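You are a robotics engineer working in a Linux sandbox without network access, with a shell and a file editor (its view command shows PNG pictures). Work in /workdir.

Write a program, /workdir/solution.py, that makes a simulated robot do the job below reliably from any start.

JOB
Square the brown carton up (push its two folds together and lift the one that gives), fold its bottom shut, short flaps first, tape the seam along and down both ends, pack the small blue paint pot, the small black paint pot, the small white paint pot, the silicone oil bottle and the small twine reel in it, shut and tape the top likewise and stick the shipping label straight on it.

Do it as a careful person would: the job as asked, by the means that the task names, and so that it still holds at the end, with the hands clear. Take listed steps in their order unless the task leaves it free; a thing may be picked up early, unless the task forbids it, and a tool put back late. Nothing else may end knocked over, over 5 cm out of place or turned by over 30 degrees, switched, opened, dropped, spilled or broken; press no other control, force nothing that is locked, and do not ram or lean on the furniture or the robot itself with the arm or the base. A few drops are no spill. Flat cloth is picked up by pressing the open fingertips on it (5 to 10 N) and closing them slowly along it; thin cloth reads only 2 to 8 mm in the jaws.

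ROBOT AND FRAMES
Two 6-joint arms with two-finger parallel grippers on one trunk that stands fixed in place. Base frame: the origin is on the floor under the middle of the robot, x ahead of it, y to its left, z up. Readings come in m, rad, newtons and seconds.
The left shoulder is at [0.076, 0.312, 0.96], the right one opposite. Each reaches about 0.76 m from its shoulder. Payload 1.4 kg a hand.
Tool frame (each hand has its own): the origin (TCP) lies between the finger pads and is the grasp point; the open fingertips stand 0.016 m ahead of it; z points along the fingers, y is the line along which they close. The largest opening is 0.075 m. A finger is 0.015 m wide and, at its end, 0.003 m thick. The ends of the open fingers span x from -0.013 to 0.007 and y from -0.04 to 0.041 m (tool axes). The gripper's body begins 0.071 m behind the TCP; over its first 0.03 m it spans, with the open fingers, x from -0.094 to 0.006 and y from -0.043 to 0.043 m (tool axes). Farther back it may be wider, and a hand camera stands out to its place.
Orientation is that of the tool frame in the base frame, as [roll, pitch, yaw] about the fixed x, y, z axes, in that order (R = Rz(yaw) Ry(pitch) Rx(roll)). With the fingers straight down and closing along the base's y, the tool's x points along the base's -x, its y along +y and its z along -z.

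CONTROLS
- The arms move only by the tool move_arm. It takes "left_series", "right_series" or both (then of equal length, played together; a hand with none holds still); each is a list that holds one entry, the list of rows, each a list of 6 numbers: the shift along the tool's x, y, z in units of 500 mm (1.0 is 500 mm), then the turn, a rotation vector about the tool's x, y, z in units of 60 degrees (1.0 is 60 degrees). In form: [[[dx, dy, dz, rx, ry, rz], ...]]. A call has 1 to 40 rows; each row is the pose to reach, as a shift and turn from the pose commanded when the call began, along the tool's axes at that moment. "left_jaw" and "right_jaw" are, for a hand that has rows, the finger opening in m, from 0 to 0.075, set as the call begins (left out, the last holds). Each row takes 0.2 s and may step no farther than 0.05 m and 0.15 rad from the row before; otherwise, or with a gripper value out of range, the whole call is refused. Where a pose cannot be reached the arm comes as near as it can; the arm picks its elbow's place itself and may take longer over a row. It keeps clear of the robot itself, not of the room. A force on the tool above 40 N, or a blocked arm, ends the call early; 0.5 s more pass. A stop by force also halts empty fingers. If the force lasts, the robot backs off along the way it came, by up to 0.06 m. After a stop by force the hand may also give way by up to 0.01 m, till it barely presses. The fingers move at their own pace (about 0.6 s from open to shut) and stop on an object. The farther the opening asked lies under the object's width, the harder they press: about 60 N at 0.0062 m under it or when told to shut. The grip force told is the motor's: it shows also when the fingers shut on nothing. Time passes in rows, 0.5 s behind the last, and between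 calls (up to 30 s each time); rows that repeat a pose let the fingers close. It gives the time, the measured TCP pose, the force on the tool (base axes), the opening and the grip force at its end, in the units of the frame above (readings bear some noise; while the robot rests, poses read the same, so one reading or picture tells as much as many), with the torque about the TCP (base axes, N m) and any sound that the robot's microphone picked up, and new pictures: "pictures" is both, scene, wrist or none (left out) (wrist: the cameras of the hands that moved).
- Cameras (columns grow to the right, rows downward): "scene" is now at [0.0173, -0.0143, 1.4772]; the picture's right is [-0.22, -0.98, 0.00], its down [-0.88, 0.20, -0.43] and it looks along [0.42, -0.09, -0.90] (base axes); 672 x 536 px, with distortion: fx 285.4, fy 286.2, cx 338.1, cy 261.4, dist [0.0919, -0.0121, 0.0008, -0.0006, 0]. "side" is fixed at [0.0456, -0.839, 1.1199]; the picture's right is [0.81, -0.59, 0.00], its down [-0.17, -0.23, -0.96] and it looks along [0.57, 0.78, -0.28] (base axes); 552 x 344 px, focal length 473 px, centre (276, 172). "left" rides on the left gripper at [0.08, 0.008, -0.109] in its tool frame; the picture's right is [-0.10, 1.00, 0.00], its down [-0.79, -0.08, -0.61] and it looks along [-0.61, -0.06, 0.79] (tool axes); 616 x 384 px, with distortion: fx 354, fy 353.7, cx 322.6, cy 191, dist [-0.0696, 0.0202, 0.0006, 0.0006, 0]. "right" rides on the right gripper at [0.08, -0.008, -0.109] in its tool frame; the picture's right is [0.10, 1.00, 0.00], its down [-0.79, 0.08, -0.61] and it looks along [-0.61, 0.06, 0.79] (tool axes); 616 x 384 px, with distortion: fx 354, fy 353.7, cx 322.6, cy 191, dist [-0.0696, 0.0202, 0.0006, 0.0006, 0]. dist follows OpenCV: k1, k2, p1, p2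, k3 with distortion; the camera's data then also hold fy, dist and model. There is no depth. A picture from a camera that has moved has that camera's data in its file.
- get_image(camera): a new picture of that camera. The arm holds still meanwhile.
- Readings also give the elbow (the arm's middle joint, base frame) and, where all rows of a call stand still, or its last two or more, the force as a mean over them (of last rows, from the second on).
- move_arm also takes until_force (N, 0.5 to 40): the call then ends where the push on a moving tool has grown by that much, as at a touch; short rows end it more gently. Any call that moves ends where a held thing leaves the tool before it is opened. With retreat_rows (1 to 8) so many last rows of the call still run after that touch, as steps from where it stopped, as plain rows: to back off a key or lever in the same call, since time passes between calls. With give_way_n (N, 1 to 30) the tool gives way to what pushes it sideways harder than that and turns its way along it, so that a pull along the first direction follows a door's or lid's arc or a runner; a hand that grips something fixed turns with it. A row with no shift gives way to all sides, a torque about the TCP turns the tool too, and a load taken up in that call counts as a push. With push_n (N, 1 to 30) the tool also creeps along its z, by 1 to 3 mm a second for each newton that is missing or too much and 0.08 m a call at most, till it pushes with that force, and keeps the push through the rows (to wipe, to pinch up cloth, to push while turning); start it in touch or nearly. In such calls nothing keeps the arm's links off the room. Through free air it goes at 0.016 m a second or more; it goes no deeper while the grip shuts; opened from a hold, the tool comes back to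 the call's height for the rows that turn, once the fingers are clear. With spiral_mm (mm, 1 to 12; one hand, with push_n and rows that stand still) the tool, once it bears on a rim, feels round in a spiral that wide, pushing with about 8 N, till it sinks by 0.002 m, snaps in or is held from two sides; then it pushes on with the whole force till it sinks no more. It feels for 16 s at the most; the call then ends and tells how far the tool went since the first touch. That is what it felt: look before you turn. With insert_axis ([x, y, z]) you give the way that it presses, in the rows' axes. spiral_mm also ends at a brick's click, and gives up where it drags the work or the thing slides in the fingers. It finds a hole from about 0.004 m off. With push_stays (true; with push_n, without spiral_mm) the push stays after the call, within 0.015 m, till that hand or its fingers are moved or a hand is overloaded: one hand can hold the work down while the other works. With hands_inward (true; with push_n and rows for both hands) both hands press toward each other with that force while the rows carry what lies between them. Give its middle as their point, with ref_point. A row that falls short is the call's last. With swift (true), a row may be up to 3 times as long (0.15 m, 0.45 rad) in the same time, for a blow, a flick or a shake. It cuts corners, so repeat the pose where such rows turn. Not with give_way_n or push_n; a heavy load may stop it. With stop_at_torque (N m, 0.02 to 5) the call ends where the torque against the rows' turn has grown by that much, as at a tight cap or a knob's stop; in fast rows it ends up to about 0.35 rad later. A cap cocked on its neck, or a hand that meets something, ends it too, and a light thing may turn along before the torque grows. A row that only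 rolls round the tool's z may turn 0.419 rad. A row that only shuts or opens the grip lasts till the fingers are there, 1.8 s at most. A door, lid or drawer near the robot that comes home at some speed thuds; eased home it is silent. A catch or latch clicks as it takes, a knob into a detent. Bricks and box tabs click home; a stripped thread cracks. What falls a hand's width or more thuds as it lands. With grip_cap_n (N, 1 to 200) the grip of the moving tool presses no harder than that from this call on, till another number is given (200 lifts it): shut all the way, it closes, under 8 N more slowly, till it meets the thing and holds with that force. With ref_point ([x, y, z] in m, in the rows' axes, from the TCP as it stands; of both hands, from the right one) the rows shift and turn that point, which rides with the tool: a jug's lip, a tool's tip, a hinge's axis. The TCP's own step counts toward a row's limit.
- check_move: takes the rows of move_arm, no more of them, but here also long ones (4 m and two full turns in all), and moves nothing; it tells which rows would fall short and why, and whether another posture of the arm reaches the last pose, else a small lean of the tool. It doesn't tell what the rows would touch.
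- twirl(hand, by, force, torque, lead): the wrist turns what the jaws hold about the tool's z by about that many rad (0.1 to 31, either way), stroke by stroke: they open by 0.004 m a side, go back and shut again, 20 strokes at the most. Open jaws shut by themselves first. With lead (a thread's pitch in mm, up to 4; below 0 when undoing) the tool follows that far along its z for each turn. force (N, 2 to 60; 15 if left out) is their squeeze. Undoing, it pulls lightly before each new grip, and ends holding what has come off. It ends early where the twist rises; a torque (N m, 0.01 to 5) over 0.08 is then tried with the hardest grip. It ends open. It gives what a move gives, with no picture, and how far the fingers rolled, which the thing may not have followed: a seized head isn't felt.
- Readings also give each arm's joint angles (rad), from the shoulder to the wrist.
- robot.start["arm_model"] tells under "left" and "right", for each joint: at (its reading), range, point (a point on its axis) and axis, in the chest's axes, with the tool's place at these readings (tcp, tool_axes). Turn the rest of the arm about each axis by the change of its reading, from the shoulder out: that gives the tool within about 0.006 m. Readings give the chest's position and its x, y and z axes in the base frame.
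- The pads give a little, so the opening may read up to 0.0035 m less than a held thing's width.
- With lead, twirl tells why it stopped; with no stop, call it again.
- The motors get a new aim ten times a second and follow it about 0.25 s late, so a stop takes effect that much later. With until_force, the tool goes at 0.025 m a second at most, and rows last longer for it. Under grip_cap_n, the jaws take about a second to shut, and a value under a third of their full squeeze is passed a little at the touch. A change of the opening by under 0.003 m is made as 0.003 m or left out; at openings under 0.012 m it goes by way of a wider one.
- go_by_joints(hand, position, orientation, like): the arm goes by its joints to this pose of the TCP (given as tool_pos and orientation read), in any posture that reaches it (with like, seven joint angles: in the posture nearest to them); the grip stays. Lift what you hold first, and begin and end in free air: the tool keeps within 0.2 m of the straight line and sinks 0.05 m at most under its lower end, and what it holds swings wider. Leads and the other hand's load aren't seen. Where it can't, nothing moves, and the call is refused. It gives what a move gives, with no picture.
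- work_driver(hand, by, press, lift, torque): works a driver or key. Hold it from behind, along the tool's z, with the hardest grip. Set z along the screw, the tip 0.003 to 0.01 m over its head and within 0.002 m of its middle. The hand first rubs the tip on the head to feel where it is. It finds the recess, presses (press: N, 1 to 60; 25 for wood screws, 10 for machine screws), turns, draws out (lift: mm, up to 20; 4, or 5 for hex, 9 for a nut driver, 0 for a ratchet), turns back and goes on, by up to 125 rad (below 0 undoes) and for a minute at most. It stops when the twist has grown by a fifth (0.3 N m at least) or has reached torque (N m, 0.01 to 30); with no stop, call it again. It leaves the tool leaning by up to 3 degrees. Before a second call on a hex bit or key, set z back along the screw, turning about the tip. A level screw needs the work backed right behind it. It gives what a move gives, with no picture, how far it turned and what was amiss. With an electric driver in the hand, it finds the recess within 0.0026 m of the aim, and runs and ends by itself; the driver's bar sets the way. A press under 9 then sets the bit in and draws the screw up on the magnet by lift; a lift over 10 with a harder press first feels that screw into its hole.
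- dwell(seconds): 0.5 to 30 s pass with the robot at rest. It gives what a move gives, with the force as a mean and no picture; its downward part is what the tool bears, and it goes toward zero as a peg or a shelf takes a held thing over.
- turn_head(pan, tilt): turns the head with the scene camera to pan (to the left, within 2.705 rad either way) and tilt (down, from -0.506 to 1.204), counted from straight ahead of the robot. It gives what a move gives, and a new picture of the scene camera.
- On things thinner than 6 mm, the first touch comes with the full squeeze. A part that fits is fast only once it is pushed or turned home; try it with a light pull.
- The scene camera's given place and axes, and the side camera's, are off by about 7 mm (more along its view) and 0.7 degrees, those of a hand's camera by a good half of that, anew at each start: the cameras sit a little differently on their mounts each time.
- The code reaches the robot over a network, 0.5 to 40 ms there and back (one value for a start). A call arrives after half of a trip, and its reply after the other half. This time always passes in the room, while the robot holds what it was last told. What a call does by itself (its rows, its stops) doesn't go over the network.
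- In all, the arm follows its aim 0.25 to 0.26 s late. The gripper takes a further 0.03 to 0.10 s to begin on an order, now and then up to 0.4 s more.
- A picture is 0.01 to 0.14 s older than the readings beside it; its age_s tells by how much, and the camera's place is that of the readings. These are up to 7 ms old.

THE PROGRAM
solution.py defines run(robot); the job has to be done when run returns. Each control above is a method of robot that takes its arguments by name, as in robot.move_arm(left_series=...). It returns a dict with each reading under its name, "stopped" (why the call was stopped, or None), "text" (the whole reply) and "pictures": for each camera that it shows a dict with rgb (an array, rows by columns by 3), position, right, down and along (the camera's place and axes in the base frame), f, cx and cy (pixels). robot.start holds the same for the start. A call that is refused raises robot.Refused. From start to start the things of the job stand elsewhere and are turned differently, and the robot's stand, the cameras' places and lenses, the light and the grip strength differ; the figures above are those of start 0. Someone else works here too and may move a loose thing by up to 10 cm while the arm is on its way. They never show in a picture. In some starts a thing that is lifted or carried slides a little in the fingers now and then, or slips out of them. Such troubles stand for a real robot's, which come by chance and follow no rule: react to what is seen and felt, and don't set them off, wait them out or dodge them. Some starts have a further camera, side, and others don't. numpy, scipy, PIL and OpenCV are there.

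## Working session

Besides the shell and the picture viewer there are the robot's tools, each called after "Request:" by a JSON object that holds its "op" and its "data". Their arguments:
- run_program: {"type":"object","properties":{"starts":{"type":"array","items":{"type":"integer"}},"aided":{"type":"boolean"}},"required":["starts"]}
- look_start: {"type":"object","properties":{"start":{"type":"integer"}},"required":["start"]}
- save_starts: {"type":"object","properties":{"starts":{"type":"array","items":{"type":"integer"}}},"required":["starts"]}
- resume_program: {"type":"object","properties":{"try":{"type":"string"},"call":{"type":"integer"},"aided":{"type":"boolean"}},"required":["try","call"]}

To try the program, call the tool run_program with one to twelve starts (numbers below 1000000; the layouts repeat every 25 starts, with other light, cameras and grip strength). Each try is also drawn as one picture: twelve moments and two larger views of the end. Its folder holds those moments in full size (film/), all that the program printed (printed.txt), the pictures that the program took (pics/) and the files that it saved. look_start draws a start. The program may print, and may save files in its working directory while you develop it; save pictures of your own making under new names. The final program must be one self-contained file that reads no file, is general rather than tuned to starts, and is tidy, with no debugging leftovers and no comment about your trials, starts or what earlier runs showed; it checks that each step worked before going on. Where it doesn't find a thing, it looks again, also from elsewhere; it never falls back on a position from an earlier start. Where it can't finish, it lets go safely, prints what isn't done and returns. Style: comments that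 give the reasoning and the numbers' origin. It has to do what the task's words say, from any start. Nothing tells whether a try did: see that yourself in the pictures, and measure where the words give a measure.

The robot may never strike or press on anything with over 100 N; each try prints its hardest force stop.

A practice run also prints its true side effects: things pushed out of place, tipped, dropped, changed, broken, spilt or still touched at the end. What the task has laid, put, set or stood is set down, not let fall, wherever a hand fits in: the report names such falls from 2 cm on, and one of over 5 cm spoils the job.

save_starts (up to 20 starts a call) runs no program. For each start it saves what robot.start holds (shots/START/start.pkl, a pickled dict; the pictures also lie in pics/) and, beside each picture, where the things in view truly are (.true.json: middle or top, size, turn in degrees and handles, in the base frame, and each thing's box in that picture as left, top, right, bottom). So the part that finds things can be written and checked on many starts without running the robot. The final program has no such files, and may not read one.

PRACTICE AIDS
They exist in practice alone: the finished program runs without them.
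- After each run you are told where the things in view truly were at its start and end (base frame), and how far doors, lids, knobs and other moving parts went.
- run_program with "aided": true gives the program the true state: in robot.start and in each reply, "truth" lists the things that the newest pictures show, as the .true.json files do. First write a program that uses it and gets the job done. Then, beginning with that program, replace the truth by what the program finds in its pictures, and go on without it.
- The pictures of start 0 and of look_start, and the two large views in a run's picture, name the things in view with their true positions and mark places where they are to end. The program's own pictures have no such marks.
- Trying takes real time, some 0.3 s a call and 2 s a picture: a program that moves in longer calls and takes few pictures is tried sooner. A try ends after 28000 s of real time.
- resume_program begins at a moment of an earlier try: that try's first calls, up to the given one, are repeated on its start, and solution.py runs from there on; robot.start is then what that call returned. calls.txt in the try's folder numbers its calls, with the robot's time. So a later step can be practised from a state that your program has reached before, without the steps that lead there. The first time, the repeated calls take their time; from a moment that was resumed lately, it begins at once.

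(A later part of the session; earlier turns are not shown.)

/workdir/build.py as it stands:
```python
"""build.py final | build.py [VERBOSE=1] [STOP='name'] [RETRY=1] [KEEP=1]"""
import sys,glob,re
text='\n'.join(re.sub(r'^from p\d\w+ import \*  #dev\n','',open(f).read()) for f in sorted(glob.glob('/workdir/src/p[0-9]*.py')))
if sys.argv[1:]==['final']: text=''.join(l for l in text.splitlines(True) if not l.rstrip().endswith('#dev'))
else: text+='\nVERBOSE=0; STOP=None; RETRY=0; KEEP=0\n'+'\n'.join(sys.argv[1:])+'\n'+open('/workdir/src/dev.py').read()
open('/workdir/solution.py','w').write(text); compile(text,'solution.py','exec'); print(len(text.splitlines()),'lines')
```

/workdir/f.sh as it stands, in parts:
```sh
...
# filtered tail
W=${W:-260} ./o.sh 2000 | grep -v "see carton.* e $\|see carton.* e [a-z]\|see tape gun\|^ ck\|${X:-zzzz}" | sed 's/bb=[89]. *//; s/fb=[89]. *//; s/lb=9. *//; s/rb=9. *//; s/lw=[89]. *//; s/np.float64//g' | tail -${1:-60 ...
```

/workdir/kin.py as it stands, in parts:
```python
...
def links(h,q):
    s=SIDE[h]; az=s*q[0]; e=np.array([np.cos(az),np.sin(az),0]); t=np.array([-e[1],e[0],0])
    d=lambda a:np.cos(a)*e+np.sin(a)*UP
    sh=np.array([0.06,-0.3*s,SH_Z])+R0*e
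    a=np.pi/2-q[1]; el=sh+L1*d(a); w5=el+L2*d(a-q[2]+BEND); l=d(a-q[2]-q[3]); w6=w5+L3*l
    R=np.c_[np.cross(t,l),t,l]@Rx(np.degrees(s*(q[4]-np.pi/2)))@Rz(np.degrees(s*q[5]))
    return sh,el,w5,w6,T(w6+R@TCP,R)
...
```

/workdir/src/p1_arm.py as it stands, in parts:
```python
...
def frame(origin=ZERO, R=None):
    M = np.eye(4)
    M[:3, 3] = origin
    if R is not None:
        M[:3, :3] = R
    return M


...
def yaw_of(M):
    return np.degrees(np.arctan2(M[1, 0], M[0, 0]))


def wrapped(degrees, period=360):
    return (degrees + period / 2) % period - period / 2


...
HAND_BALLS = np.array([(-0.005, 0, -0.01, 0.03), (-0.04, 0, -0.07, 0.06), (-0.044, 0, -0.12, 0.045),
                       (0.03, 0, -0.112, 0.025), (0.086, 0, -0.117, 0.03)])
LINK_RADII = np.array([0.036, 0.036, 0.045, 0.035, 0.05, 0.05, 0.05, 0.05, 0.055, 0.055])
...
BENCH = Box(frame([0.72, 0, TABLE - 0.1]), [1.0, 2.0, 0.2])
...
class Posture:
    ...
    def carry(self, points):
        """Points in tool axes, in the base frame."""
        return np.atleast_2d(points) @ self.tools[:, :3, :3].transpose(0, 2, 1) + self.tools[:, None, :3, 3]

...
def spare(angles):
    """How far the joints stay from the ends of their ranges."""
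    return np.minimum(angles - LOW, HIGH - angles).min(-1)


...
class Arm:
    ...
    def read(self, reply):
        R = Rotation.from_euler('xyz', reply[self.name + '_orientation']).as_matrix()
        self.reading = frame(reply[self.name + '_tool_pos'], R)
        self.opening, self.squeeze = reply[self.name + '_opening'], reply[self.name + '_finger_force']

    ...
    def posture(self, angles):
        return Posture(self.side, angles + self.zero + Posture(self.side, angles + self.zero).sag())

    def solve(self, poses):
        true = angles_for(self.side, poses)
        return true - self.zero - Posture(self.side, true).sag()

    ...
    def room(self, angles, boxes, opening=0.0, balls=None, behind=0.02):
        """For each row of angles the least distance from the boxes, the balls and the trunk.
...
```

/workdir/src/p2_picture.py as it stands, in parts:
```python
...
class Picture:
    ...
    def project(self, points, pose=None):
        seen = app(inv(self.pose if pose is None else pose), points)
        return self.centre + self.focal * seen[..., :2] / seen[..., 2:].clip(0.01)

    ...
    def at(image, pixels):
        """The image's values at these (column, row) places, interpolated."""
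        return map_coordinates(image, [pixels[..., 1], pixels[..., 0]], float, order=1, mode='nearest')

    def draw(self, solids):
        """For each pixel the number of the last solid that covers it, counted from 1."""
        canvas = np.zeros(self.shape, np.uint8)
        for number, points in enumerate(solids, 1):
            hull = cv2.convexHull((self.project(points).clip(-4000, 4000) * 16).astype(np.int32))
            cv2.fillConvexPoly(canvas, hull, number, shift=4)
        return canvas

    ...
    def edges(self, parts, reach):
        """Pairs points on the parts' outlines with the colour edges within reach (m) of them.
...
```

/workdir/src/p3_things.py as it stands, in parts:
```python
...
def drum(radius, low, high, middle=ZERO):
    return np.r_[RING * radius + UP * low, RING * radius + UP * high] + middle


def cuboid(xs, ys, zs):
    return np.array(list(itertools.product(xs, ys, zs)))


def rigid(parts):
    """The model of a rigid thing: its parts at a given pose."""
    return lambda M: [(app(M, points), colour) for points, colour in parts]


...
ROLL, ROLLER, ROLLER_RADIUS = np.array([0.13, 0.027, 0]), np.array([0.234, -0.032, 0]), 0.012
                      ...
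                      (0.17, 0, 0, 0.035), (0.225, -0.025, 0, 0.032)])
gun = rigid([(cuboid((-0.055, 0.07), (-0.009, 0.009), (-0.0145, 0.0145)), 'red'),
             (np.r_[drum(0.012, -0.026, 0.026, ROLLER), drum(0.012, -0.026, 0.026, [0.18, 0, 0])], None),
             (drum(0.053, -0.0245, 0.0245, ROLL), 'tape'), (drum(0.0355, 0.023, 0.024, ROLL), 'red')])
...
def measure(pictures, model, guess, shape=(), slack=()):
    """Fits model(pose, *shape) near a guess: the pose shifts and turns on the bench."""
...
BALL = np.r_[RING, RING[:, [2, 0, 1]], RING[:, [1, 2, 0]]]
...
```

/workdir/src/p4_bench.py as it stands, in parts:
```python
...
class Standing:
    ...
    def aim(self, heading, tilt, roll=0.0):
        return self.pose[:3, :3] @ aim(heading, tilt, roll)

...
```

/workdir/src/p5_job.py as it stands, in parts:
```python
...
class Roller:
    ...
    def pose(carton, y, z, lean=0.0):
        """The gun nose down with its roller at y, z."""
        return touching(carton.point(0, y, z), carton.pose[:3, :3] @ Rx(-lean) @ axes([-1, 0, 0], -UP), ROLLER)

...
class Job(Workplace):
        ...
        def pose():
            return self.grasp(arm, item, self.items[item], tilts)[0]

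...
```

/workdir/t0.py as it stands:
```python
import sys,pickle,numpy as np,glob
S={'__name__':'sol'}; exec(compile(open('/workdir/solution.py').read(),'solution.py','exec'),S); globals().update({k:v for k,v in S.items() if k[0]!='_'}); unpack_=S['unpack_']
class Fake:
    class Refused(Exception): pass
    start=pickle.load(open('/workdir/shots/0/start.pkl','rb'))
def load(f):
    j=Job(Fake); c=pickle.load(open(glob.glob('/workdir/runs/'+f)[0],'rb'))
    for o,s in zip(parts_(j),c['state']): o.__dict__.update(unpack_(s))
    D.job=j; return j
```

Request:
{"op": "run_program", "data": {"starts": [1,4,5,7], "aided": true}}

```text
start 1: the program ran to its end; ended at 745 s after 476 calls; force stops 0; side effects: none; picture: runs/096_start1/film.png
truly, at the start (base frame, m): brown carton middle [0.472, -0.127, 0.742], turned -75.0 degrees; small blue paint pot middle [0.417, 0.078, 0.776], turned 94.0 degrees; brown carton inside top [0.429, -0.139, 0.821], turned -75.0 degrees; small black paint pot middle [0.401, 0.154, 0.776], turned 102.0 degrees; small white paint pot middle [0.385, 0.231, 0.776], turned 110.0 degrees; silicone oil bottle middle [0.488, 0.127, 0.783], turned 102.0 degrees; small twine reel middle [0.47, 0.215, 0.772], turned -78.0 degrees; shipping label middle [0.646, 0.106, 0.815], turned -100.0 degrees; brown carton left bottom flap middle [0.382, -0.123, 0.748], turned to 0.0 degrees (shut 90.0, open 0.0); brown carton front bottom flap middle [0.385, -0.151, 0.742], turned to 0.0 degrees (shut 90.0, open 0.0); brown carton left wall middle [0.465, -0.101, 0.748], turned to 2.0 degrees (shut 90.0, open 0.0); brown carton back bottom flap middle [0.425, -0.3, 0.751], turned to 0.0 degrees (shut 90.0, open 0.0); brown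 carton right bottom flap middle [0.436, -0.326, 0.744], turned to -0.0 degrees (shut 90.0, open 0.0); brown carton left top flap middle [0.549, -0.079, 0.748], turned to 0.0 degrees (shut 90.0, open 0.0); brown carton back wall middle [0.512, -0.277, 0.751], turned to 178.0 degrees (shut 90.0, open 0.0); brown carton front top flap middle [0.559, -0.104, 0.742], turned to 0.0 degrees (shut 90.0, open 0.0)
truly, at the end (base frame, m): brown carton middle [0.376, -0.234, 0.869], turned -80.0 degrees; small blue paint pot middle [0.417, 0.078, 0.776], turned 94.0 degrees; brown carton inside top [0.454, -0.221, 0.914], turned -80.0 degrees; small black paint pot middle [0.401, 0.154, 0.776], turned 102.0 degrees; small white paint pot middle [0.385, 0.231, 0.776], turned 110.0 degrees; silicone oil bottle middle [0.488, 0.127, 0.783], turned 102.0 degrees; small twine reel middle [0.47, 0.215, 0.772], turned -78.0 degrees; shipping label middle [0.646, 0.106, 0.815], turned -100.0 degrees; red tape gun middle [0.328, -0.707, 0.769], turned -2.0 degrees; brown carton right wall middle [0.473, -0.329, 0.869], turned to 87.5 degrees (shut 90.0, open 0.0); brown carton right bottom flap middle [0.468, -0.291, 0.912], turned to 95.6 degrees (shut 90.0, open 0.0); brown carton front bottom flap middle [0.395, -0.231, 0.954], turned to 29.8 degrees (shut 90.0, open 0.0); brown carton right top flap middle [0.473, -0.33, 0.783], turned to -0.1 degrees (shut 90.0, open 0.0); brown carton front top flap middle [0.377, -0.234, 0.779], turned to 0.9 degrees (shut 90.0, open 0.0)
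truly, parts that move: brown carton left bottom flap turns from 90 (shut) to 0 (open) degrees: 0 at the start, 0 to 169.5 on the way, 94 at the end; brown carton front bottom flap turns from 90 (shut) to 0 (open) degrees: 0 at the start, -6 to 58.5 on the way, 29.8 at the end; brown carton left wall turns from 90 (shut) to 0 (open) degrees: 2 at the start, 2 to 108.5 on the way, 87.5 at the end; brown carton back bottom flap turns from 90 (shut) to 0 (open) degrees: 0 at the start, -24.3 to 81.7 on the way, 44.8 at the end; brown carton right bottom flap turns from 90 (shut) to 0 (open) degrees: -0 at the start, -0 to 168.4 on the way, 95.6 at the end; brown carton left top flap turns from 90 (shut) to 0 (open) degrees: 0 at the start, 0 to 0.1 on the way, 0.1 at the end; brown carton back wall turns from 90 (shut) to 0 (open) degrees: 178 at the start, 45 to 178 on the way, 92.5 at the end; brown carton front top flap turns from 90 (shut) to 0 (open) degrees: 0 at the start, -5.3 to 1.7 on the way, 0.9 at the end

start 4: the program ran to its end; ended at 164 s after 93 calls; force stops 0; side effects: none; picture: runs/096_start4/film.png
truly, at the start (base frame, m): brown carton middle [0.463, -0.193, 0.742], turned -63.0 degrees; small blue paint pot middle [0.445, 0.183, 0.776], turned -81.0 degrees; brown carton inside top [0.423, -0.214, 0.821], turned -63.0 degrees; small black paint pot middle [0.468, 0.108, 0.776], turned -73.0 degrees; small white paint pot middle [0.492, 0.034, 0.776], turned -65.0 degrees; silicone oil bottle middle [0.379, 0.127, 0.783], turned -73.0 degrees; small twine reel middle [0.405, 0.041, 0.772], turned 107.0 degrees; shipping label middle [0.613, 0.08, 0.815], turned -84.0 degrees; brown carton left bottom flap middle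 [0.373, -0.209, 0.748], turned to 0.0 degrees (shut 90.0, open 0.0); brown carton front bottom flap middle [0.383, -0.235, 0.742], turned to 0.0 degrees (shut 90.0, open 0.0); brown carton left wall middle [0.45, -0.169, 0.748], turned to 2.0 degrees (shut 90.0, open 0.0); brown carton left top flap middle [0.526, -0.129, 0.748], turned to 0.0 degrees (shut 90.0, open 0.0); brown carton front top flap middle [0.543, -0.152, 0.742], turned to 0.0 degrees (shut 90.0, open 0.0); brown carton back bottom flap middle [0.454, -0.372, 0.751], turned to 0.0 degrees (shut 90.0, open 0.0); brown carton back wall middle [0.534, -0.331, 0.751], turned to 178.0 degrees (shut 90.0, open 0.0); brown carton right bottom flap middle [0.47, -0.395, 0.744], turned to -0.0 degrees (shut 90.0, open 0.0)
truly, at the end (base frame, m): brown carton middle [0.463, -0.193, 0.742], turned -63.0 degrees; small blue paint pot middle [0.445, 0.183, 0.776], turned -81.0 degrees; brown carton inside top [0.423, -0.214, 0.821], turned -63.0 degrees; small black paint pot middle [0.468, 0.108, 0.776], turned -73.0 degrees; small white paint pot middle [0.492, 0.034, 0.776], turned -65.0 degrees; silicone oil bottle middle [0.379, 0.127, 0.783], turned -73.0 degrees; small twine reel middle [0.405, 0.041, 0.772], turned 107.0 degrees; shipping label middle [0.613, 0.08, 0.815], turned -84.0 degrees; red tape gun middle [0.342, -0.721, 0.769], turned 1.0 degrees; brown carton back bottom flap middle [0.454, -0.372, 0.751], turned to 0.0 degrees (shut 90.0, open 0.0); brown carton right bottom flap middle [0.47, -0.395, 0.744], turned to -0.0 degrees (shut 90.0, open 0.0)
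truly, parts that move: brown carton left bottom flap turns from 90 (shut) to 0 (open) degrees: 0 at the start, 0 to 0 on the way, 0 at the end; brown carton front bottom flap turns from 90 (shut) to 0 (open) degrees: 0 at the start, 0 to 0 on the way, 0 at the end; brown carton left wall turns from 90 (shut) to 0 (open) degrees: 2 at the start, 2 to 2 on the way, 2 at the end; brown carton left top flap turns from 90 (shut) to 0 (open) degrees: 0 at the start, 0 to 0 on the way, 0 at the end; brown carton front top flap turns from 90 (shut) to 0 (open) degrees: 0 at the start, 0 to 0 on the way, 0 at the end; brown carton back bottom flap turns from 90 (shut) to 0 (open) degrees: 0 at the start, 0 to 0 on the way, 0 at the end; brown carton back wall turns from 90 (shut) to 0 (open) degrees: 178 at the start, 178 to 178 on the way, 178 at the end; brown carton right bottom flap turns from 90 (shut) to 0 (open) degrees: -0 at the start, -0 to -0 on the way, -0 at the end

start 5: the program ran to its end; ended at 150 s after 92 calls; force stops 0; side effects: none; picture: runs/096_start5/film.png
truly, at the start (base frame, m): brown carton middle [0.443, -0.266, 0.742], turned -87.0 degrees; small blue paint pot middle [0.355, 0.064, 0.776], turned 73.0 degrees; brown carton inside top [0.398, -0.268, 0.821], turned -87.0 degrees; small black paint pot middle [0.368, 0.141, 0.776], turned 81.0 degrees; small white paint pot middle [0.381, 0.218, 0.776], turned 89.0 degrees; silicone oil bottle middle [0.44, 0.084, 0.783], turned 81.0 degrees; small twine reel middle [0.454, 0.173, 0.772], turned -99.0 degrees; shipping label middle [0.616, 0.057, 0.815], turned -97.0 degrees; brown carton left bottom flap middle [0.355, -0.243, 0.748], turned to 0.0 degrees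 (shut 90.0, open 0.0); brown carton front bottom flap middle [0.353, -0.271, 0.742], turned to 0.0 degrees (shut 90.0, open 0.0); brown carton left wall middle [0.441, -0.238, 0.748], turned to 2.0 degrees (shut 90.0, open 0.0); brown carton left top flap middle [0.527, -0.233, 0.748], turned to 0.0 degrees (shut 90.0, open 0.0); brown carton front top flap middle [0.533, -0.261, 0.742], turned to 0.0 degrees (shut 90.0, open 0.0); brown carton back bottom flap middle [0.362, -0.426, 0.751], turned to 0.0 degrees (shut 90.0, open 0.0); brown carton back wall middle [0.452, -0.421, 0.751], turned to 178.0 degrees (shut 90.0, open 0.0); brown carton right bottom flap middle [0.367, -0.453, 0.744], turned to -0.0 degrees (shut 90.0, open 0.0)
truly, at the end (base frame, m): brown carton middle [0.443, -0.266, 0.742], turned -87.0 degrees; small blue paint pot middle [0.355, 0.064, 0.776], turned 73.0 degrees; brown carton inside top [0.398, -0.268, 0.821], turned -87.0 degrees; small black paint pot middle [0.368, 0.141, 0.776], turned 81.0 degrees; small white paint pot middle [0.381, 0.218, 0.776], turned 89.0 degrees; silicone oil bottle middle [0.44, 0.084, 0.783], turned 81.0 degrees; small twine reel middle [0.454, 0.173, 0.772], turned -99.0 degrees; shipping label middle [0.616, 0.057, 0.815], turned -97.0 degrees; red tape gun middle [0.321, -0.728, 0.769], turned 0.0 degrees; brown carton right bottom flap middle [0.367, -0.453, 0.744], turned to -0.0 degrees (shut 90.0, open 0.0); brown carton back bottom flap middle [0.362, -0.426, 0.751], turned to 0.0 degrees (shut 90.0, open 0.0); brown carton right wall middle [0.453, -0.448, 0.744], turned to 2.0 degrees (shut 90.0, open 0.0); brown carton back wall middle [0.452, -0.421, 0.751], turned to 178.0 degrees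 (shut 90.0, open 0.0); brown carton front bottom flap middle [0.353, -0.271, 0.742], turned to 0.0 degrees (shut 90.0, open 0.0); brown carton right top flap middle [0.54, -0.443, 0.744], turned to -0.0 degrees (shut 90.0, open 0.0); brown carton left bottom flap middle [0.355, -0.243, 0.748], turned to 0.0 degrees (shut 90.0, open 0.0)
truly, parts that move: brown carton left bottom flap turns from 90 (shut) to 0 (open) degrees: 0 at the start, 0 to 0 on the way, 0 at the end; brown carton front bottom flap turns from 90 (shut) to 0 (open) degrees: 0 at the start, 0 to 0 on the way, 0 at the end; brown carton left wall turns from 90 (shut) to 0 (open) degrees: 2 at the start, 2 to 2 on the way, 2 at the end; brown carton left top flap turns from 90 (shut) to 0 (open) degrees: 0 at the start, 0 to 0 on the way, 0 at the end; brown carton front top flap turns from 90 (shut) to 0 (open) degrees: 0 at the start, 0 to 0 on the way, 0 at the end; brown carton back bottom flap turns from 90 (shut) to 0 (open) degrees: 0 at the start, 0 to 0 on the way, 0 at the end; brown carton back wall turns from 90 (shut) to 0 (open) degrees: 178 at the start, 178 to 178 on the way, 178 at the end; brown carton right bottom flap turns from 90 (shut) to 0 (open) degrees: -0 at the start, -0 to -0 on the way, -0 at the end

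start 7: the program ran to its end; ended at 496 s after 239 calls; force stops 0; side effects: none; picture: runs/096_start7/film.png
truly, at the start (base frame, m): brown carton middle [0.468, -0.215, 0.742], turned -77.0 degrees; small blue paint pot middle [0.349, 0.062, 0.776], turned 68.0 degrees; brown carton inside top [0.425, -0.226, 0.821], turned -77.0 degrees; small black paint pot middle [0.367, 0.138, 0.776], turned 76.0 degrees; small white paint pot middle [0.386, 0.214, 0.776], turned 84.0 degrees; silicone oil bottle middle [0.434, 0.075, 0.783], turned 76.0 degrees; small twine reel middle [0.456, 0.163, 0.772], turned -104.0 degrees; shipping label middle [0.608, 0.004, 0.815], turned -94.0 degrees; brown carton left bottom flap middle [0.378, -0.208, 0.748], turned to 0.0 degrees (shut 90.0, open 0.0); brown carton front bottom flap middle [0.381, -0.236, 0.742], turned to 0.0 degrees (shut 90.0, open 0.0); brown carton left wall middle [0.462, -0.189, 0.748], turned to 2.0 degrees (shut 90.0, open 0.0); brown carton back bottom flap middle [0.416, -0.387, 0.751], turned to 0.0 degrees (shut 90.0, open 0.0); brown carton left top flap middle [0.546, -0.169, 0.748], turned to 0.0 degrees (shut 90.0, open 0.0); brown carton front top flap middle [0.556, -0.195, 0.742], turned to 0.0 degrees (shut 90.0, open 0.0); brown carton back wall middle [0.504, -0.366, 0.751], turned to 178.0 degrees (shut 90.0, open 0.0); brown carton right bottom flap middle [0.426, -0.413, 0.744], turned to -0.0 degrees (shut 90.0, open 0.0)
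truly, at the end (base frame, m): brown carton middle [0.347, -0.391, 0.869], turned 23.0 degrees; small blue paint pot middle [0.349, 0.062, 0.776], turned 68.0 degrees; brown carton inside top [0.315, -0.319, 0.914], turned 23.0 degrees; small black paint pot middle [0.367, 0.138, 0.776], turned 76.0 degrees; small white paint pot middle [0.386, 0.214, 0.776], turned 84.0 degrees; silicone oil bottle middle [0.434, 0.075, 0.783], turned 76.0 degrees; small twine reel middle [0.456, 0.163, 0.772], turned -104.0 degrees; shipping label middle [0.608, 0.004, 0.815], turned -94.0 degrees; brown carton left bottom flap middle [0.256, -0.354, 0.955], turned to 4.6 degrees (shut 90.0, open 0.0); brown carton front bottom flap middle [0.347, -0.392, 0.959], turned to -1.2 degrees (shut 90.0, open 0.0); brown carton left wall middle [0.252, -0.354, 0.869], turned to 63.1 degrees (shut 90.0, open 0.0); brown carton left top flap middle [0.253, -0.354, 0.783], turned to 0.5 degrees (shut 90.0, open 0.0); red tape gun middle [0.337, -0.755, 0.769], turned -1.0 degrees; brown carton front top flap middle [0.347, -0.391, 0.779], turned to 1.0 degrees (shut 90.0, open 0.0); brown carton back bottom flap middle [0.352, -0.229, 0.959], turned to -7.2 degrees (shut 90.0, open 0.0); brown carton right bottom flap middle [0.448, -0.271, 0.955], turned to 1.5 degrees (shut 90.0, open 0.0)
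truly, parts that move: brown carton left bottom flap turns from 90 (shut) to 0 (open) degrees: 0 at the start, 0 to 14.1 on the way, 4.6 at the end; brown carton front bottom flap turns from 90 (shut) to 0 (open) degrees: 0 at the start, -1.3 to 3.6 on the way, -1.2 at the end; brown carton left wall turns from 90 (shut) to 0 (open) degrees: 2 at the start, 2 to 115 on the way, 63.1 at the end; brown carton back bottom flap turns from 90 (shut) to 0 (open) degrees: 0 at the start, -23.7 to 0 on the way, -7.2 at the end; brown carton left top flap turns from 90 (shut) to 0 (open) degrees: 0 at the start, 0 to 7 on the way, 0.5 at the end; brown carton front top flap turns from 90 (shut) to 0 (open) degrees: 0 at the start, 0 to 1.3 on the way, 1 at the end; brown carton back wall turns from 90 (shut) to 0 (open) degrees: 178 at the start, 45 to 178 on the way, 116.9 at the end; brown carton right bottom flap turns from 90 (shut) to 0 (open) degrees: -0 at the start, -1.3 to 1.9 on the way, 1.5 at the end
```

```bash
cd /workdir; cat > s.sh <<'E'
#!/bin/bash
# summary of the last n runs
for R in $(ls -d runs/* | tail -${1:-4}); do echo "# $R $(grep '^==' $R/out.txt | tail -1 | cut -c1-70)"; grep "Could not\|FAILED\|While\|GAVE\|Error\|STOP\|heard.*\(thud\|clat\|crack\)\|^   label\|SHORT\|File" $R/out.txt | cut -c1-${W:-170} | head -${N:-14}; done
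E
chmod +x s.sh; ./s.sh 4
```

```text
# runs/096_start1 == 238 t357 (326s) tape the first half of the bottom seam
(-1 -1 -112 10) (-1 1 -113 10) (-1 1 -114 10) (-1 1 -115 11) Could not tape the first half of the bottom seam: the roller has lost the carton.
FAILED 302 ['tape_half:1839', 'run:1460', 'move:1430']
(-1 -3 -107 10) (-1 -1 -110 10) (-1 -1 -112 11) (-1 0 -113 11) Could not tape the first half of the bottom seam: the roller has lost the carton.
FAILED 366 ['tape_half:1839', 'run:1460', 'move:1430']
Could not tape the first half of the bottom seam: the carton does not get to its place.
FAILED 438 ['tape_half:1829', 'place_carton:2313', 'place_carton:2109']
    SHORT 440 right hand out of reach, approached as far as the arm can row 6 (row 6: joint 4 at its end (1 is at the shoulder); short by 0.005 m and 0.0 rad)
Could not tape the first half of the bottom seam: the tape gun is not to be seen.
FAILED 472 ['tape_half:1831', 'take_gun:1315', 'approach:1201', 'locate:1309', 'track:1197', 'find:1186']
GAVE UP
# runs/096_start4 == 37 t86 (90s) make room
Could not make room: the tape gun is not to be seen.
FAILED 61 ['make_room:1490', 'move_gun:1511', 'track:1197', 'find:1186']
Could not make room: the tape gun is not to be seen.
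FAILED 71 ['make_room:1490', 'move_gun:1508', 'take_gun:1315', 'approach:1201', 'locate:1309', 'track:1197', 'find:1186']
Could not make room: the tape gun is not to be seen.
FAILED 81 ['make_room:1490', 'move_gun:1508', 'take_gun:1315', 'approach:1201', 'locate:1309', 'track:1197', 'find:1186']
Could not make room: the tape gun is not to be seen.
FAILED 91 ['make_room:1490', 'move_gun:1508', 'take_gun:1315', 'approach:1201', 'locate:1309', 'track:1197', 'find:1186']
GAVE UP
# runs/096_start5 == 37 t75 (80s) make room
Could not make room: the tape gun is not to be seen.
FAILED 60 ['make_room:1490', 'move_gun:1511', 'track:1197', 'find:1186']
Could not make room: the tape gun is not to be seen.
FAILED 70 ['make_room:1490', 'move_gun:1508', 'take_gun:1315', 'approach:1201', 'locate:1309', 'track:1197', 'find:1186']
Could not make room: the tape gun is not to be seen.
FAILED 80 ['make_room:1490', 'move_gun:1508', 'take_gun:1315', 'approach:1201', 'locate:1309', 'track:1197', 'find:1186']
Could not make room: the tape gun is not to be seen.
FAILED 90 ['make_room:1490', 'move_gun:1508', 'take_gun:1315', 'approach:1201', 'locate:1309', 'track:1197', 'find:1186']
GAVE UP
# runs/096_start7 == 115 t221 (209s) fold the bottom flaps
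Could not fold the bottom flaps: the carton does not get to its place.
FAILED 201 ['fold_flaps:1787', 'place_carton:2313', 'place_carton:2109']
    SHORT 207 left hand out of reach, approached as far as the arm can row 39 (row 39: the arm would meet the other arm; short by 0.004 m and 0.017 rad)
    SHORT 209 left hand out of reach, approached as far as the arm can row 1 (row 1: the arm would meet the other arm; short by 0.005 m and 0.017 rad)
    SHORT 210 left hand out of reach, approached as far as the arm can row 1 (row 1: the arm would meet the other arm; short by 0.009 m and 0.035 rad)
    SHORT 211 right hand out of reach, approached as far as the arm can row 9 (row 9: joint 4 at its end (1 is at the shoulder); short by 0.014 m and 0.017 rad)
Could not fold the bottom flaps: move_arm was refused: row 1 steps farther than a row can; nothing moved.
FAILED 212 ['fold_flaps:1787', 'place_carton:2313', 'place_carton:2111', 'wring:2095', 'play:501', 'send:2339', 'send:520', 'call:2247', 'call:479']
    SHORT 215 left hand out of reach, approached as far as the arm can row 1 (row 1: the arm would meet the other arm; short by 0.006 m and 0.017 rad)
Could not fold the bottom flaps: the left arm finds no way to [ 0.21 -0.34  0.9 ].
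FAILED 226 ['fold_flaps:1787', 'place_carton:2313', 'place_carton:2111', 'wring:2083', 'approach:1203', 'hover:2080', 'travel:456']
Could not fold the bottom flaps: the left arm finds no way to [ 0.21 -0.34  0.9 ].
FAILED 234 ['fold_flaps:1787', 'place_carton:2313', 'place_carton:2111', 'wring:2083', 'approach:1203', 'hover:2080', 'travel:456']
GAVE UP
```

```bash
cd /workdir && grep "tape gun" runs/096_start4/out.txt | head -10 | cut -c1-130; grep "tape gun" runs/096_start5/out.txt | head -8| cut -c1-130; grep "tape gun" runs/096_start1/out.txt | head -14| cut -c1-130; cat > m.py <<'E'
import sys,glob,cv2,numpy as np
# m.py cols pattern... : montage of overlays
cols=int(sys.argv[1]); F=[f for p in sys.argv[2:] for f in sorted(glob.glob('runs/'+p))]
I=[cv2.resize(cv2.imread(f),(260,260)) for f in F][:15]
while len(I)%cols: I.append(I[0]*0)
cv2.imwrite('v/m.png',np.vstack([np.hstack(I[i:i+cols]) for i in range(0,len(I),cols)]))
E
python3 m.py 4 '096_start4/o005[4-9]*' '096_start4/o006[01]*' '096_start5/o005[5-9]*' '096_start5/o0060*'; sed -n 80,234p src/p2_picture.py
```

```text
   37 see tape gun [ 0.393 -0.589] 4 0.99 0.89 1.0 e [-24. -13.   0.] -2 
   39 see tape gun [ 0.393 -0.59 ] 4 0.99 0.89 1.0 e [-24. -14.   0.] -2 
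   41 UNSURE tape gun [ 0.393 -0.59 ] 4 0.54 0.54 0.6 e [-24. -14.   0.] -2 
   42 see tape gun [ 0.393 -0.59 ] 4 0.98 0.69 2.3 e [-24. -14.   0.] -2 
   56 UNSURE tape gun [ 0.22  -0.749] -1 1.00 0.65 6.9 e [-29.  -9.   0.] -2 
   56 UNSURE tape gun [ 0.22  -0.749] -1 1.00 0.65 6.9 e [-29.  -9.   0.] -2 
   57 UNSURE tape gun [ 0.22  -0.749] -1 1.00 0.65 6.9 e [-29.  -9.   0.] -2 
   59 UNSURE tape gun [ 0.224 -0.763] 3 1.00 0.38 7.7 e [-25. -23.   0.] 2 
   61 UNSURE tape gun [ 0.225 -0.674] -31 1.00 0.47 7.9 e [-24.  66.   0.] -32 
Could not make room: the tape gun is not to be seen.
   37 see tape gun [ 0.401 -0.61 ] -2 1.00 0.86 1.2 e [-8.  1.  0.] -1 
   39 see tape gun [ 0.401 -0.61 ] -2 1.00 0.85 1.2 e [-8.  1.  0.] -1 
   41 see tape gun [ 0.404 -0.611] -2 0.66 0.58 0.6 e [-5. -0.  0.] -1 
   55 UNSURE tape gun [ 0.22  -0.747] 1 0.99 0.64 7.1 e [-8. -2.  0.] 1 
   55 UNSURE tape gun [ 0.22  -0.744] -1 0.99 0.64 6.5 e [-8.  1.  0.] -1 
   56 UNSURE tape gun [ 0.22  -0.744] -1 0.99 0.64 6.5 e [-8.  1.  0.] -1 
   58 UNSURE tape gun [ 0.222 -0.751] 0 0.98 0.64 7.0 e [-6. -6.  0.] 0 
   60 UNSURE tape gun [ 0.223 -0.671] -31 1.00 0.56 7.9 e [-5. 74.  0.] -31 
   37 see tape gun [ 0.454 -0.526] 3 1.00 0.87 1.1 e [-10.  -3.   0.] 0 
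   39 see tape gun [ 0.454 -0.526] 3 1.00 0.87 1.1 e [-10.  -3.   0.] 0 
   41 UNSURE tape gun [ 0.46  -0.527] 3 0.49 0.55 0.6 e [-4. -4.  0.] 0 
   42 see tape gun [ 0.454 -0.526] 3 0.99 0.74 1.3 e [-10.  -3.   0.] 0 
   56 see tape gun [ 0.261 -0.732] -1 1.00 0.72 2.5 e [-9. -5.  0.] -1 
   263 see tape gun [ 0.261 -0.732] -1 0.99 0.72 2.8 e  
   265 UNSURE tape gun [ 0.26  -0.733] 0 0.55 0.46 0.5 e [-10.  -6.   0.] 0 
   266 see tape gun [ 0.261 -0.733] 0 0.99 0.70 3.1 e [-9. -6.  0.] 0 
   329 see tape gun [ 0.258 -0.733] -1 0.99 0.72 2.9 e  
   331 UNSURE tape gun [ 0.257 -0.732] -1 0.55 0.50 0.4 e [-9. -4.  0.] -1 
   332 see tape gun [ 0.258 -0.734] 0 0.99 0.71 3.0 e [-8. -6.  0.] 0 
   467 UNSURE tape gun [ 0.255 -0.729] 0 0.19 0.23 6.5 e  
   467 UNSURE tape gun [ 0.226 -0.729] -1 1.00 0.66 5.6 e  
   468 UNSURE tape gun [ 0.226 -0.729] -1 1.00 0.66 5.5 e  
        """Pixels to the metre at the parts."""
        middle = np.concatenate([points for points, _ in parts]).mean(0)
        return self.focal[0] / np.linalg.norm(middle - self.pose[:3, 3])

    @staticmethod
    def at(image, pixels):
        """The image's values at these (column, row) places, interpolated."""
        return map_coordinates(image, [pixels[..., 1], pixels[..., 0]], float, order=1, mode='nearest')

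    def draw(self, solids):
        """For each pixel the number of the last solid that covers it, counted from 1."""
        canvas = np.zeros(self.shape, np.uint8)
        for number, points in enumerate(solids, 1):
            hull = cv2.convexHull((self.project(points).clip(-4000, 4000) * 16).astype(np.int32))
            cv2.fillConvexPoly(canvas, hull, number, shift=4)
        return canvas

    def masks(self, parts):
        """For each colour the pixels in which the parts show it, and the pixels that tell nothing."""
        canvas = self.draw([points for points, _ in parts])
        colours = ['background'] + [colour for _, colour in parts]
        masks = {colour: np.array([c == colour for c in colours])[canvas] for colour in colours[1:]}
        return masks, masks.pop(None, np.zeros(self.shape, bool))

    def hide(self, solids):
        self.hidden |= self.draw(solids) > 0

    def tones_at(self, points):
        """The tones at those of the points that are in view and well lit."""
        pixels = self.project(points)
        pixels = pixels[self.at(self.hidden, pixels) == 0].round().astype(int)
        tones = self.tones[pixels[:, 1], pixels[:, 0]]
        return tones[tones[:, 2] > 4.3]

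    def best_shift(self, parts, shifts):
        """Of these shifts of the parts, the one that covers most of their colours, and its score.

        A rim round the parts counts against them where their colours go on beyond the outline.
        """
        masks, unknown = self.masks(parts)
        masks = {colour: mask.astype(np.uint8) for colour, mask in masks.items() if mask.any()}
        if not masks:
            return shifts[0], 0.0
        rims = {colour: (cv2.dilate(mask, np.ones((11, 11))) - mask) * ~unknown for colour, mask in masks.items()}
        x, y, width, height = cv2.boundingRect(sum(masks.values()) + sum(rims.values()))
        middle = np.concatenate([points for points, _ in parts]).mean(0)
        places = self.project(middle + shifts) - self.project(middle) + [x + width // 2, y + height // 2]
        scores = np.zeros(len(shifts))
        for colour, mask in masks.items():
            kernel = (mask / mask.sum() - 0.7 * rims[colour] / (rims[colour].sum() + 1))[y:y + height, x:x + width]
            seen = np.where(self.hidden, np.float32(0.25), self.layer(colour))
            scores += self.at(cv2.filter2D(seen, -1, kernel, borderType=cv2.BORDER_CONSTANT), places)
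        return shifts[scores.argmax()], scores.max() / len(masks)

    def edges(self, parts, reach):
        """Pairs points on the parts' outlines with the colour edges within reach (m) of them.

        Returns the points as weights on the parts' corners, the outline's normals, the edges'
        pixels, and how many points were in view.
        """
        corners = np.concatenate([points for points, _ in parts])
        pixels, (masks, unknown) = self.project(corners), self.masks(parts)
        hidden = self.hidden | unknown
        reach = int(np.clip(reach * self.scale(parts), 3, 50))
        width = max(2, reach // 4)
        offsets = np.arange(-reach - width, reach + width + 1)
        found, in_view, first = [(np.zeros((0, len(corners))), np.zeros((0, 2)), np.zeros((0, 2)))], 0, 0
        drawn = {colour: cv2.GaussianBlur(mask.astype(np.float32), (0, 0), 1) for colour, mask in masks.items()}
        for points, colour in parts:
            hull = cv2.convexHull(pixels[first:first + len(points)].astype(np.float32), returnPoints=False)
            begin, end = first + hull[:, 0], first + np.roll(hull[:, 0], -1)
            first += len(points)
            if colour is None:
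                continue
            # One point to about 6 mm of outline.
            counts = np.ceil(np.linalg.norm(corners[end] - corners[begin], axis=1) / 0.006).astype(int)
            along = np.concatenate([(np.arange(n) + 0.5) / n for n in counts])[:, None]
            begin, end = np.repeat(begin, counts), np.repeat(end, counts)
            weights = np.eye(len(corners))[begin] * (1 - along) + np.eye(len(corners))[end] * along
            spots, normals = self.project(weights @ corners), (pixels[end] - pixels[begin])[:, ::-1] * [1, -1]
            normals /= np.linalg.norm(normals, axis=1, keepdims=True) + 1e-9
            inside, on, outside = (self.at(drawn[colour], spots + k * normals) for k in (-2, 0, 2))
            free = (inside - outside > 0.6) & (on < 0.85) & (self.at(hidden, spots + 3 * normals) == 0)
            free &= self.at(hidden, spots - 2 * normals) == 0
            if not free.any():
                continue
            weights, spots, normals = weights[free], spots[free], normals[free]
            in_view += len(spots)
            lines = spots[:, None] + normals[:, None] * offsets[:, None]
            step = np.array([[1.0] * width + [0.0] + [-1.0] * width]) / width
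            drop = cv2.filter2D(self.at(self.layer(colour), lines), -1, step)
            drop *= cv2.filter2D(self.at(self.hidden, lines), -1, np.ones_like(step)) < 0.5
            # Of two edges the nearer one is preferred; a parabola gives the place between pixels.
            drop = (drop * (1 - 0.3 * (offsets / reach) ** 2))[:, width:-width]
            peak = drop.argmax(1).clip(1, 2 * reach - 1)
            before, top, after = (drop[np.arange(len(peak)), peak + k] for k in (-1, 0, 1))
            good = (top > 0.4) & (np.minimum(before, after) > 0) & (np.maximum(before, after) <= top)
            shift = peak - reach + 0.5 * (before - after) / np.minimum(before - 2 * top + after, -1e-6)
            found.append((weights[good], normals[good], (spots + normals * shift[:, None])[good]))
        return [np.concatenate(column) for column in zip(*found)] + [in_view]


def fit(pictures, model, spread, reaches, cameras=None):
    """Fits model(x), a list of parts, to the pictures, with x held near 0 by its spread.

    With cameras(x) the pictures' poses are fitted too. Returns x, its standard deviations, and
    the share of the visible outline that has an edge within 2 pixels or 2 mm.
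    """
    spread = np.asarray(spread, float)
    x = np.zeros(len(spread))

    def poses(x):
        return cameras(x) if cameras else [picture.pose for picture in pictures]

    def errors(x):
        corners = np.concatenate([points for points, _ in model(x)])
        return np.concatenate([((picture.project(weights @ corners, pose) - pixels) * normals).sum(1)
                               for picture, pose, (weights, normals, pixels, _)
                               in zip(pictures, poses(x), edges)])

    for reach in reaches:
        edges = [picture.edges(model(x), reach) for picture in pictures]
        # Errors beyond about a fifth of the reach (500 pixels to the metre) count less and less.
        tolerance = max(100 * reach, 0.8)
        for _ in range(3):
            error = errors(x)
            slopes = np.array([(errors(x + d) - error) * 1e3 for d in np.diag(spread * 1e-3)]).T
            weighted = slopes.T * 0.25 / tolerance ** 2 / (1 + (error / tolerance) ** 2) ** 2
            doubt = np.linalg.inv(weighted @ slopes + np.eye(len(x)))
            x = x - spread * (doubt @ (weighted @ error + x / spread))
        for picture, pose in zip(pictures, poses(x)):
            picture.pose = pose
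    near = max(2, 0.002 * min(picture.scale(model(x)) for picture in pictures))
    in_view = sum(found[3] for found in edges)
    return x, spread * np.sqrt(np.diag(doubt)), (np.abs(errors(x)) < near).sum() / max(in_view, 8)


def bench_tones(pictures, on_card=None):
    """The bench's tones in one camera's pictures.

    They lie a known step from the carton's, which are read at the points on_card. Without such
    points they are the commonest tones that have that brown beside them.
    """
    places = np.mgrid[0.38:0.7:0.006, -0.7:0.4:0.006].reshape(2, -1).T
    tones = np.concatenate([picture.tones_at(np.c_[places, np.full(len(places), TABLE)]) for picture in pictures])
    if on_card is None:
        bins = np.arange(-0.15, 0.6, 0.005)
        count = cv2.GaussianBlur(np.histogram2d(tones[:, 0], tones[:, 1], [bins, bins])[0], (0, 0), 2.5)
        i, j = (CARD_TINT / 0.005).round().astype(int)
        both = count[:-i, :-j] + np.minimum(count[i:, j:], 2 * count[:-i, :-j])
        tint = bins[list(np.unravel_index(both.argmax(), both.shape))] + 0.0025
    else:
        tint = np.median(np.concatenate([picture.tones_at(on_card) for picture in pictures]), axis=0)[:2] - CARD_TINT
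    near = np.linalg.norm(tones[:, :2] - tint, axis=1) < 0.04
    return np.median(tones[near], axis=0) if near.any() else ZERO
```

View /workdir/v/m.png

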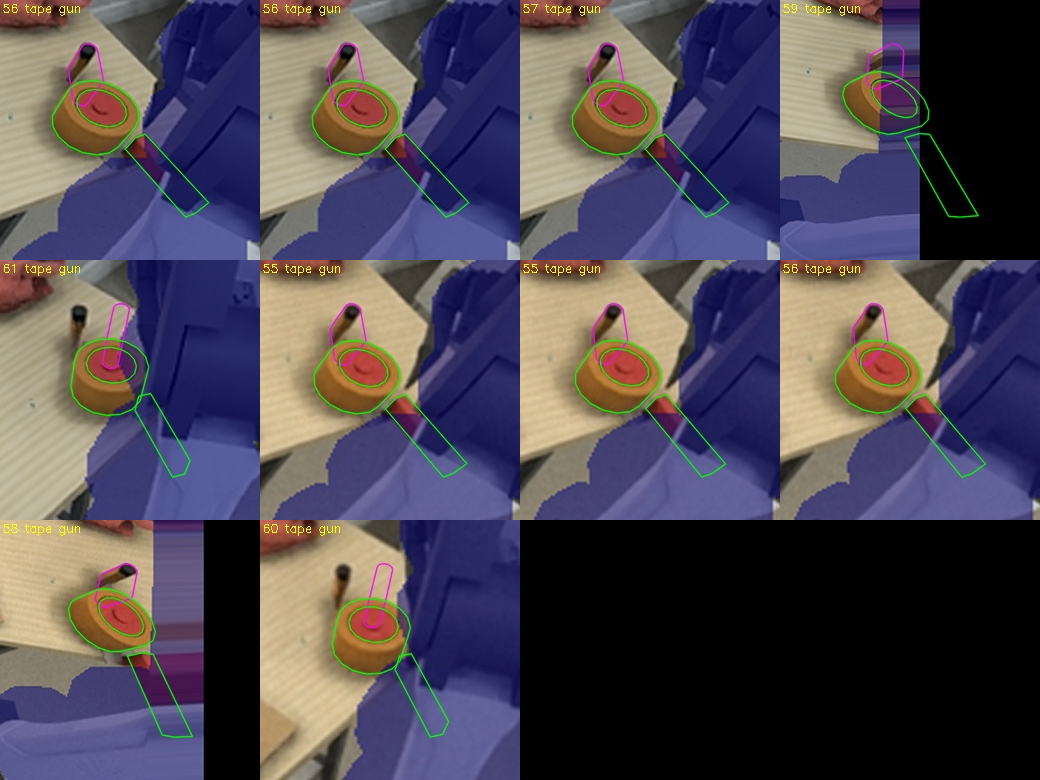

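```bash
cd /workdir && cat > t1.py <<'E'
exec(open('t0.py').read())
def sees(pat,what):
    for f in sorted(glob.glob('/workdir/runs/'+pat)):
        d,w,M,shape,t=pickle.load(open(f,'rb'))
        if what in w:
            p=object.__new__(Picture); p.__dict__.update(d); yield f.split('runs/')[1],p,M,shape,t
def montage(I,cols):
    while len(I)%cols: I.append(I[0]*0)
    cv2.imwrite('v/m.png',np.vstack([np.hstack(I[i:i+cols]) for i in range(0,len(I),cols)]))
E
cat > /tmp/t.py <<'E'
exec(open('t1.py').read())
I=[]
for f,p,M,shape,t in sees('096_start[14]/see0[02][46][15]*','gun'):
    if p.shape[1]!=616: continue
    im=p.rgb[:,:,::-1].copy(); im[p.hidden]//=2
    for P,c in gun(M): cv2.polylines(im,[cv2.convexHull((p.project(P).clip(-4000,4000)*16).astype(np.int32))],1,(0,255,0) if c else (255,0,255),1,16,4)
    w,n,px,iv=p.edges(gun(M),0.004)
    for u in px: cv2.circle(im,tuple(u.round().astype(int)),2,(255,255,0),-1)
    print(f,len(px),iv); I.append(im)
montage(I[:2],2)
E
python3 /tmp/t.py
```

```text
096_start1/see0041_010.pkl 68 97
096_start1/see0265_049.pkl 55 61
096_start4/see0041_010.pkl 65 94
```

View /workdir/v/m.png

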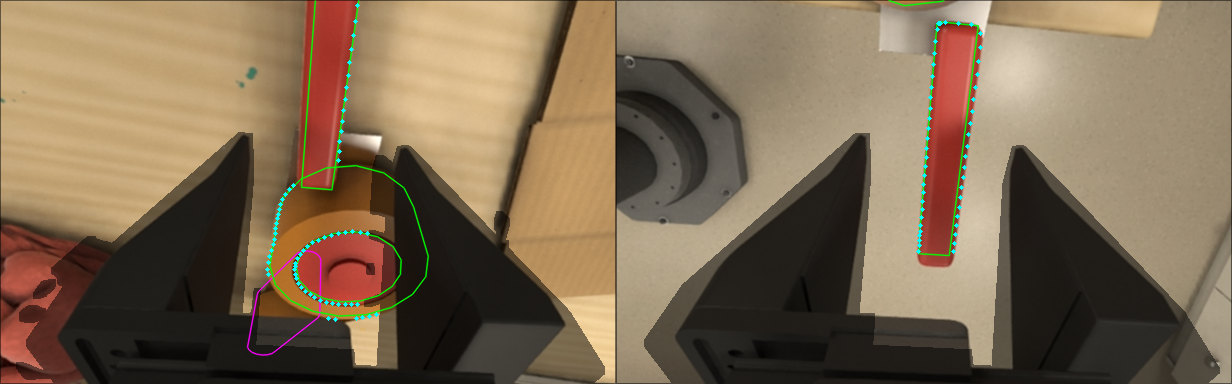

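```bash
cd /workdir && cat > /tmp/t.py <<'E'
exec(open('t1.py').read())
def G(w,x0,h,disc):
    return rigid([(cuboid((x0, 0.07), (-w, w), (-h, h)), 'red'),
             (np.r_[drum(0.012, -0.026, 0.026, ROLLER), drum(0.012, -0.026, 0.026, [0.18, 0, 0])], None),
             (drum(0.053, -0.0245, 0.0245, ROLL), 'tape'), (drum(0.0355, 0.023, 0.024, ROLL), 'red')]+([(drum(disc,0.024,0.026,ROLLER),'black')] if disc else []))
P=list(sees('096_start[145]/see*','gun')); P=[P[i] for i in range(len(P)) if P[i][1].shape[1]==616 or P[i][0].split('see')[1][:8] in('0056_012','0055_011','0056_013')]
for a in ((0.009,-0.055,0.0145,0),(0.011,-0.06,0.0145,0),(0.011,-0.06,0.0125,0),(0.0105,-0.06,0.0135,0.012)):
    print(a)
    for f,p,M,shape,t in P:
        s=measure([p],G(*a),M); v=t.get('red tape gun')
        print('  ',f[9:-8],p.shape[1],f'{s.share:.2f} {s.score:.2f} {s.doubt[:2].max()*1000:.1f}',v and (((s.pose[:2,3]-v['handles'][0][:2])*1000).round(),round(wrapped(yaw_of(s.pose)-v['yaw']),1)))
E
python3 /tmp/t.py | sed 's/array//; s/np.float64//'
```

```text
(0.009, -0.055, 0.0145, 0)
   1/see0041 616 0.53 0.56 0.7 (([-4., -4.]), (-0.2))
   1/see0265 616 0.55 0.42 0.5 (([-11.,  -6.]), (-0.3))
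   1/see0331 616 0.54 0.50 0.4 (([-9., -4.]), (-0.6))
   4/see0041 616 0.54 0.54 0.6 (([-24., -14.]), (-2.2))
   4/see0056 672 1.00 0.64 7.1 (([-29.,  -9.]), (-2.1))
   4/see0056 672 1.00 0.64 7.1 (([-29.,  -9.]), (-2.2))
   5/see0055 672 0.99 0.63 6.3 (([-8.,  2.]), (-0.8))
   5/see0056 672 0.99 0.64 5.3 (([-9.,  4.]), (-2.1))
(0.011, -0.06, 0.0145, 0)
   1/see0041 616 0.74 0.64 0.7 (([-3., -5.]), (0.2))
   1/see0265 616 0.89 0.50 0.4 (([-11.,  -6.]), (-0.4))
   1/see0331 616 0.88 0.58 0.4 (([-9., -4.]), (-0.7))
   4/see0041 616 0.77 0.64 0.6 (([-23., -15.]), (-2.3))
   4/see0056 672 1.00 0.63 6.8 (([-29.,  -8.]), (-2.3))
   4/see0056 672 1.00 0.63 6.8 (([-29.,  -8.]), (-2.3))
   5/see0055 672 0.99 0.63 7.1 (([-8.,  1.]), (-0.4))
   5/see0056 672 0.99 0.63 6.5 (([-9.,  4.]), (-2.1))
(0.011, -0.06, 0.0125, 0)
   1/see0041 616 0.74 0.64 0.7 (([-3., -5.]), (0.2))
   1/see0265 616 0.85 0.55 0.5 (([-10.,  -6.]), (-0.4))
   1/see0331 616 0.83 0.59 0.5 (([-9., -5.]), (-0.7))
   4/see0041 616 0.80 0.64 0.6 (([-23., -15.]), (-2.1))
   4/see0056 672 1.00 0.64 6.9 (([-29.,  -9.]), (-2.0))
   4/see0056 672 1.00 0.64 6.9 (([-29.,  -9.]), (-2.0))
   5/see0055 672 0.99 0.64 6.2 (([-8.,  2.]), (-0.8))
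   5/see0056 672 0.99 0.63 5.8 (([-9.,  4.]), (-1.8))
(0.0105, -0.06, 0.0135, 0.012)
   1/see0041 616 0.78 0.52 0.7 (([-3., -6.]), (0.2))
   1/see0265 616 0.88 0.51 0.4 (([-11.,  -7.]), (-0.1))
   1/see0331 616 0.88 0.53 0.5 (([-11.,  -5.]), (-0.5))
   4/see0041 616 0.73 0.53 0.6 (([-23., -16.]), (-2.2))
   4/see0056 672 1.00 0.62 3.2 (([-29.,  -9.]), (-1.7))
   4/see0056 672 1.00 0.62 3.2 (([-29.,  -9.]), (-1.7))
   5/see0055 672 0.99 0.52 5.5 (([-8.,  1.]), (-0.7))
   5/see0056 672 0.95 0.51 3.5 (([-9.,  6.]), (-2.8))
```

```bash
cd /workdir && sed -i 's/cuboid((-0.055, 0.07), (-0.009, 0.009), (-0.0145, 0.0145))/cuboid((-0.06, 0.07), (-0.011, 0.011), (-0.0135, 0.0135))/' src/p3_things.py && python3 build.py VERBOSE=1 RETRY=1 && cat > /tmp/t.py <<'E'
exec(open('t1.py').read())
f,p,M,_,_=next(sees('096_start4/see0056*','gun')); j=Job(Fake); a=j.right
pts=cuboid(np.arange(0.16,0.33,0.02),np.arange(-0.78,-0.55,0.03),[0.77]); print(p.pose[:3,3])
for x,y,z,h,t in ((0.2,-0.58,1,-50,10),(0.1,-0.6,1,-80,10),(0.04,-0.6,1,-90,10),(0.06,-0.68,0.98,-90,10),(0.0,-0.66,0.98,-100,10),(0.1,-0.72,1.0,-85,20),(0.06,-0.6,0.92,-90,0),(0.06,-0.75,0.98,-90,15),(-0.05,-0.6,0.98,-110,10)):
    q=a.solve(frame([x,y,z],aim(h,t)))[0]; at=a.posture(q); balls=np.c_[np.r_[at.carry(HAND_BALLS[:,:3])[0],at.links[0]],np.r_[HAND_BALLS[:,3],LINK_RADII]]
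    m=p.draw([b[:3]+(b[3]+0.005)*BALL for b in balls])>0; hid=(p.at(m.astype(float),p.project(pts))>0.5).reshape(9,-1)
    print((x,y,z),spare(q).round(2),at.links[0,4].round(2),hid.sum(1),a.room(q[None],[BENCH]).round(3))
E
python3 /tmp/t.py
```

```text
2344 lines
[ 0.016 -0.038  1.494]
(0.2, -0.58, 1) 0.28 [ 0.09 -0.36  1.22] [8 8 8 8 7 6 1 1 0] [0.111]
(0.1, -0.6, 1) 0.29 [ 0.07 -0.35  1.22] [8 8 8 7 2 1 0 0 0] [0.103]
(0.04, -0.6, 1) 0.3 [ 0.06 -0.35  1.22] [8 8 7 3 0 0 0 0 0] [0.104]
(0.06, -0.68, 0.98) 0.29 [ 0.06 -0.43  1.2 ] [8 6 4 0 0 0 0 0 0] [0.131]
(0.0, -0.66, 0.98) 0.31 [ 0.04 -0.41  1.21] [7 5 0 0 0 0 0 0 0] [0.137]
(0.1, -0.72, 1.0) 0.39 [ 0.07 -0.43  1.2 ] [8 7 5 4 0 0 0 0 0] [0.131]
(0.06, -0.6, 0.92) 0.41 [ 0.06 -0.4   1.21] [8 7 5 3 0 0 0 0 0] [0.089]
(0.06, -0.75, 0.98) 0.24 [ 0.06 -0.48  1.17] [6 4 3 0 0 0 0 0 0] [0.115]
(-0.05, -0.6, 0.98) 0.36 [ 0.04 -0.36  1.22] [6 4 0 0 0 0 0 0 0] [0.09]
```

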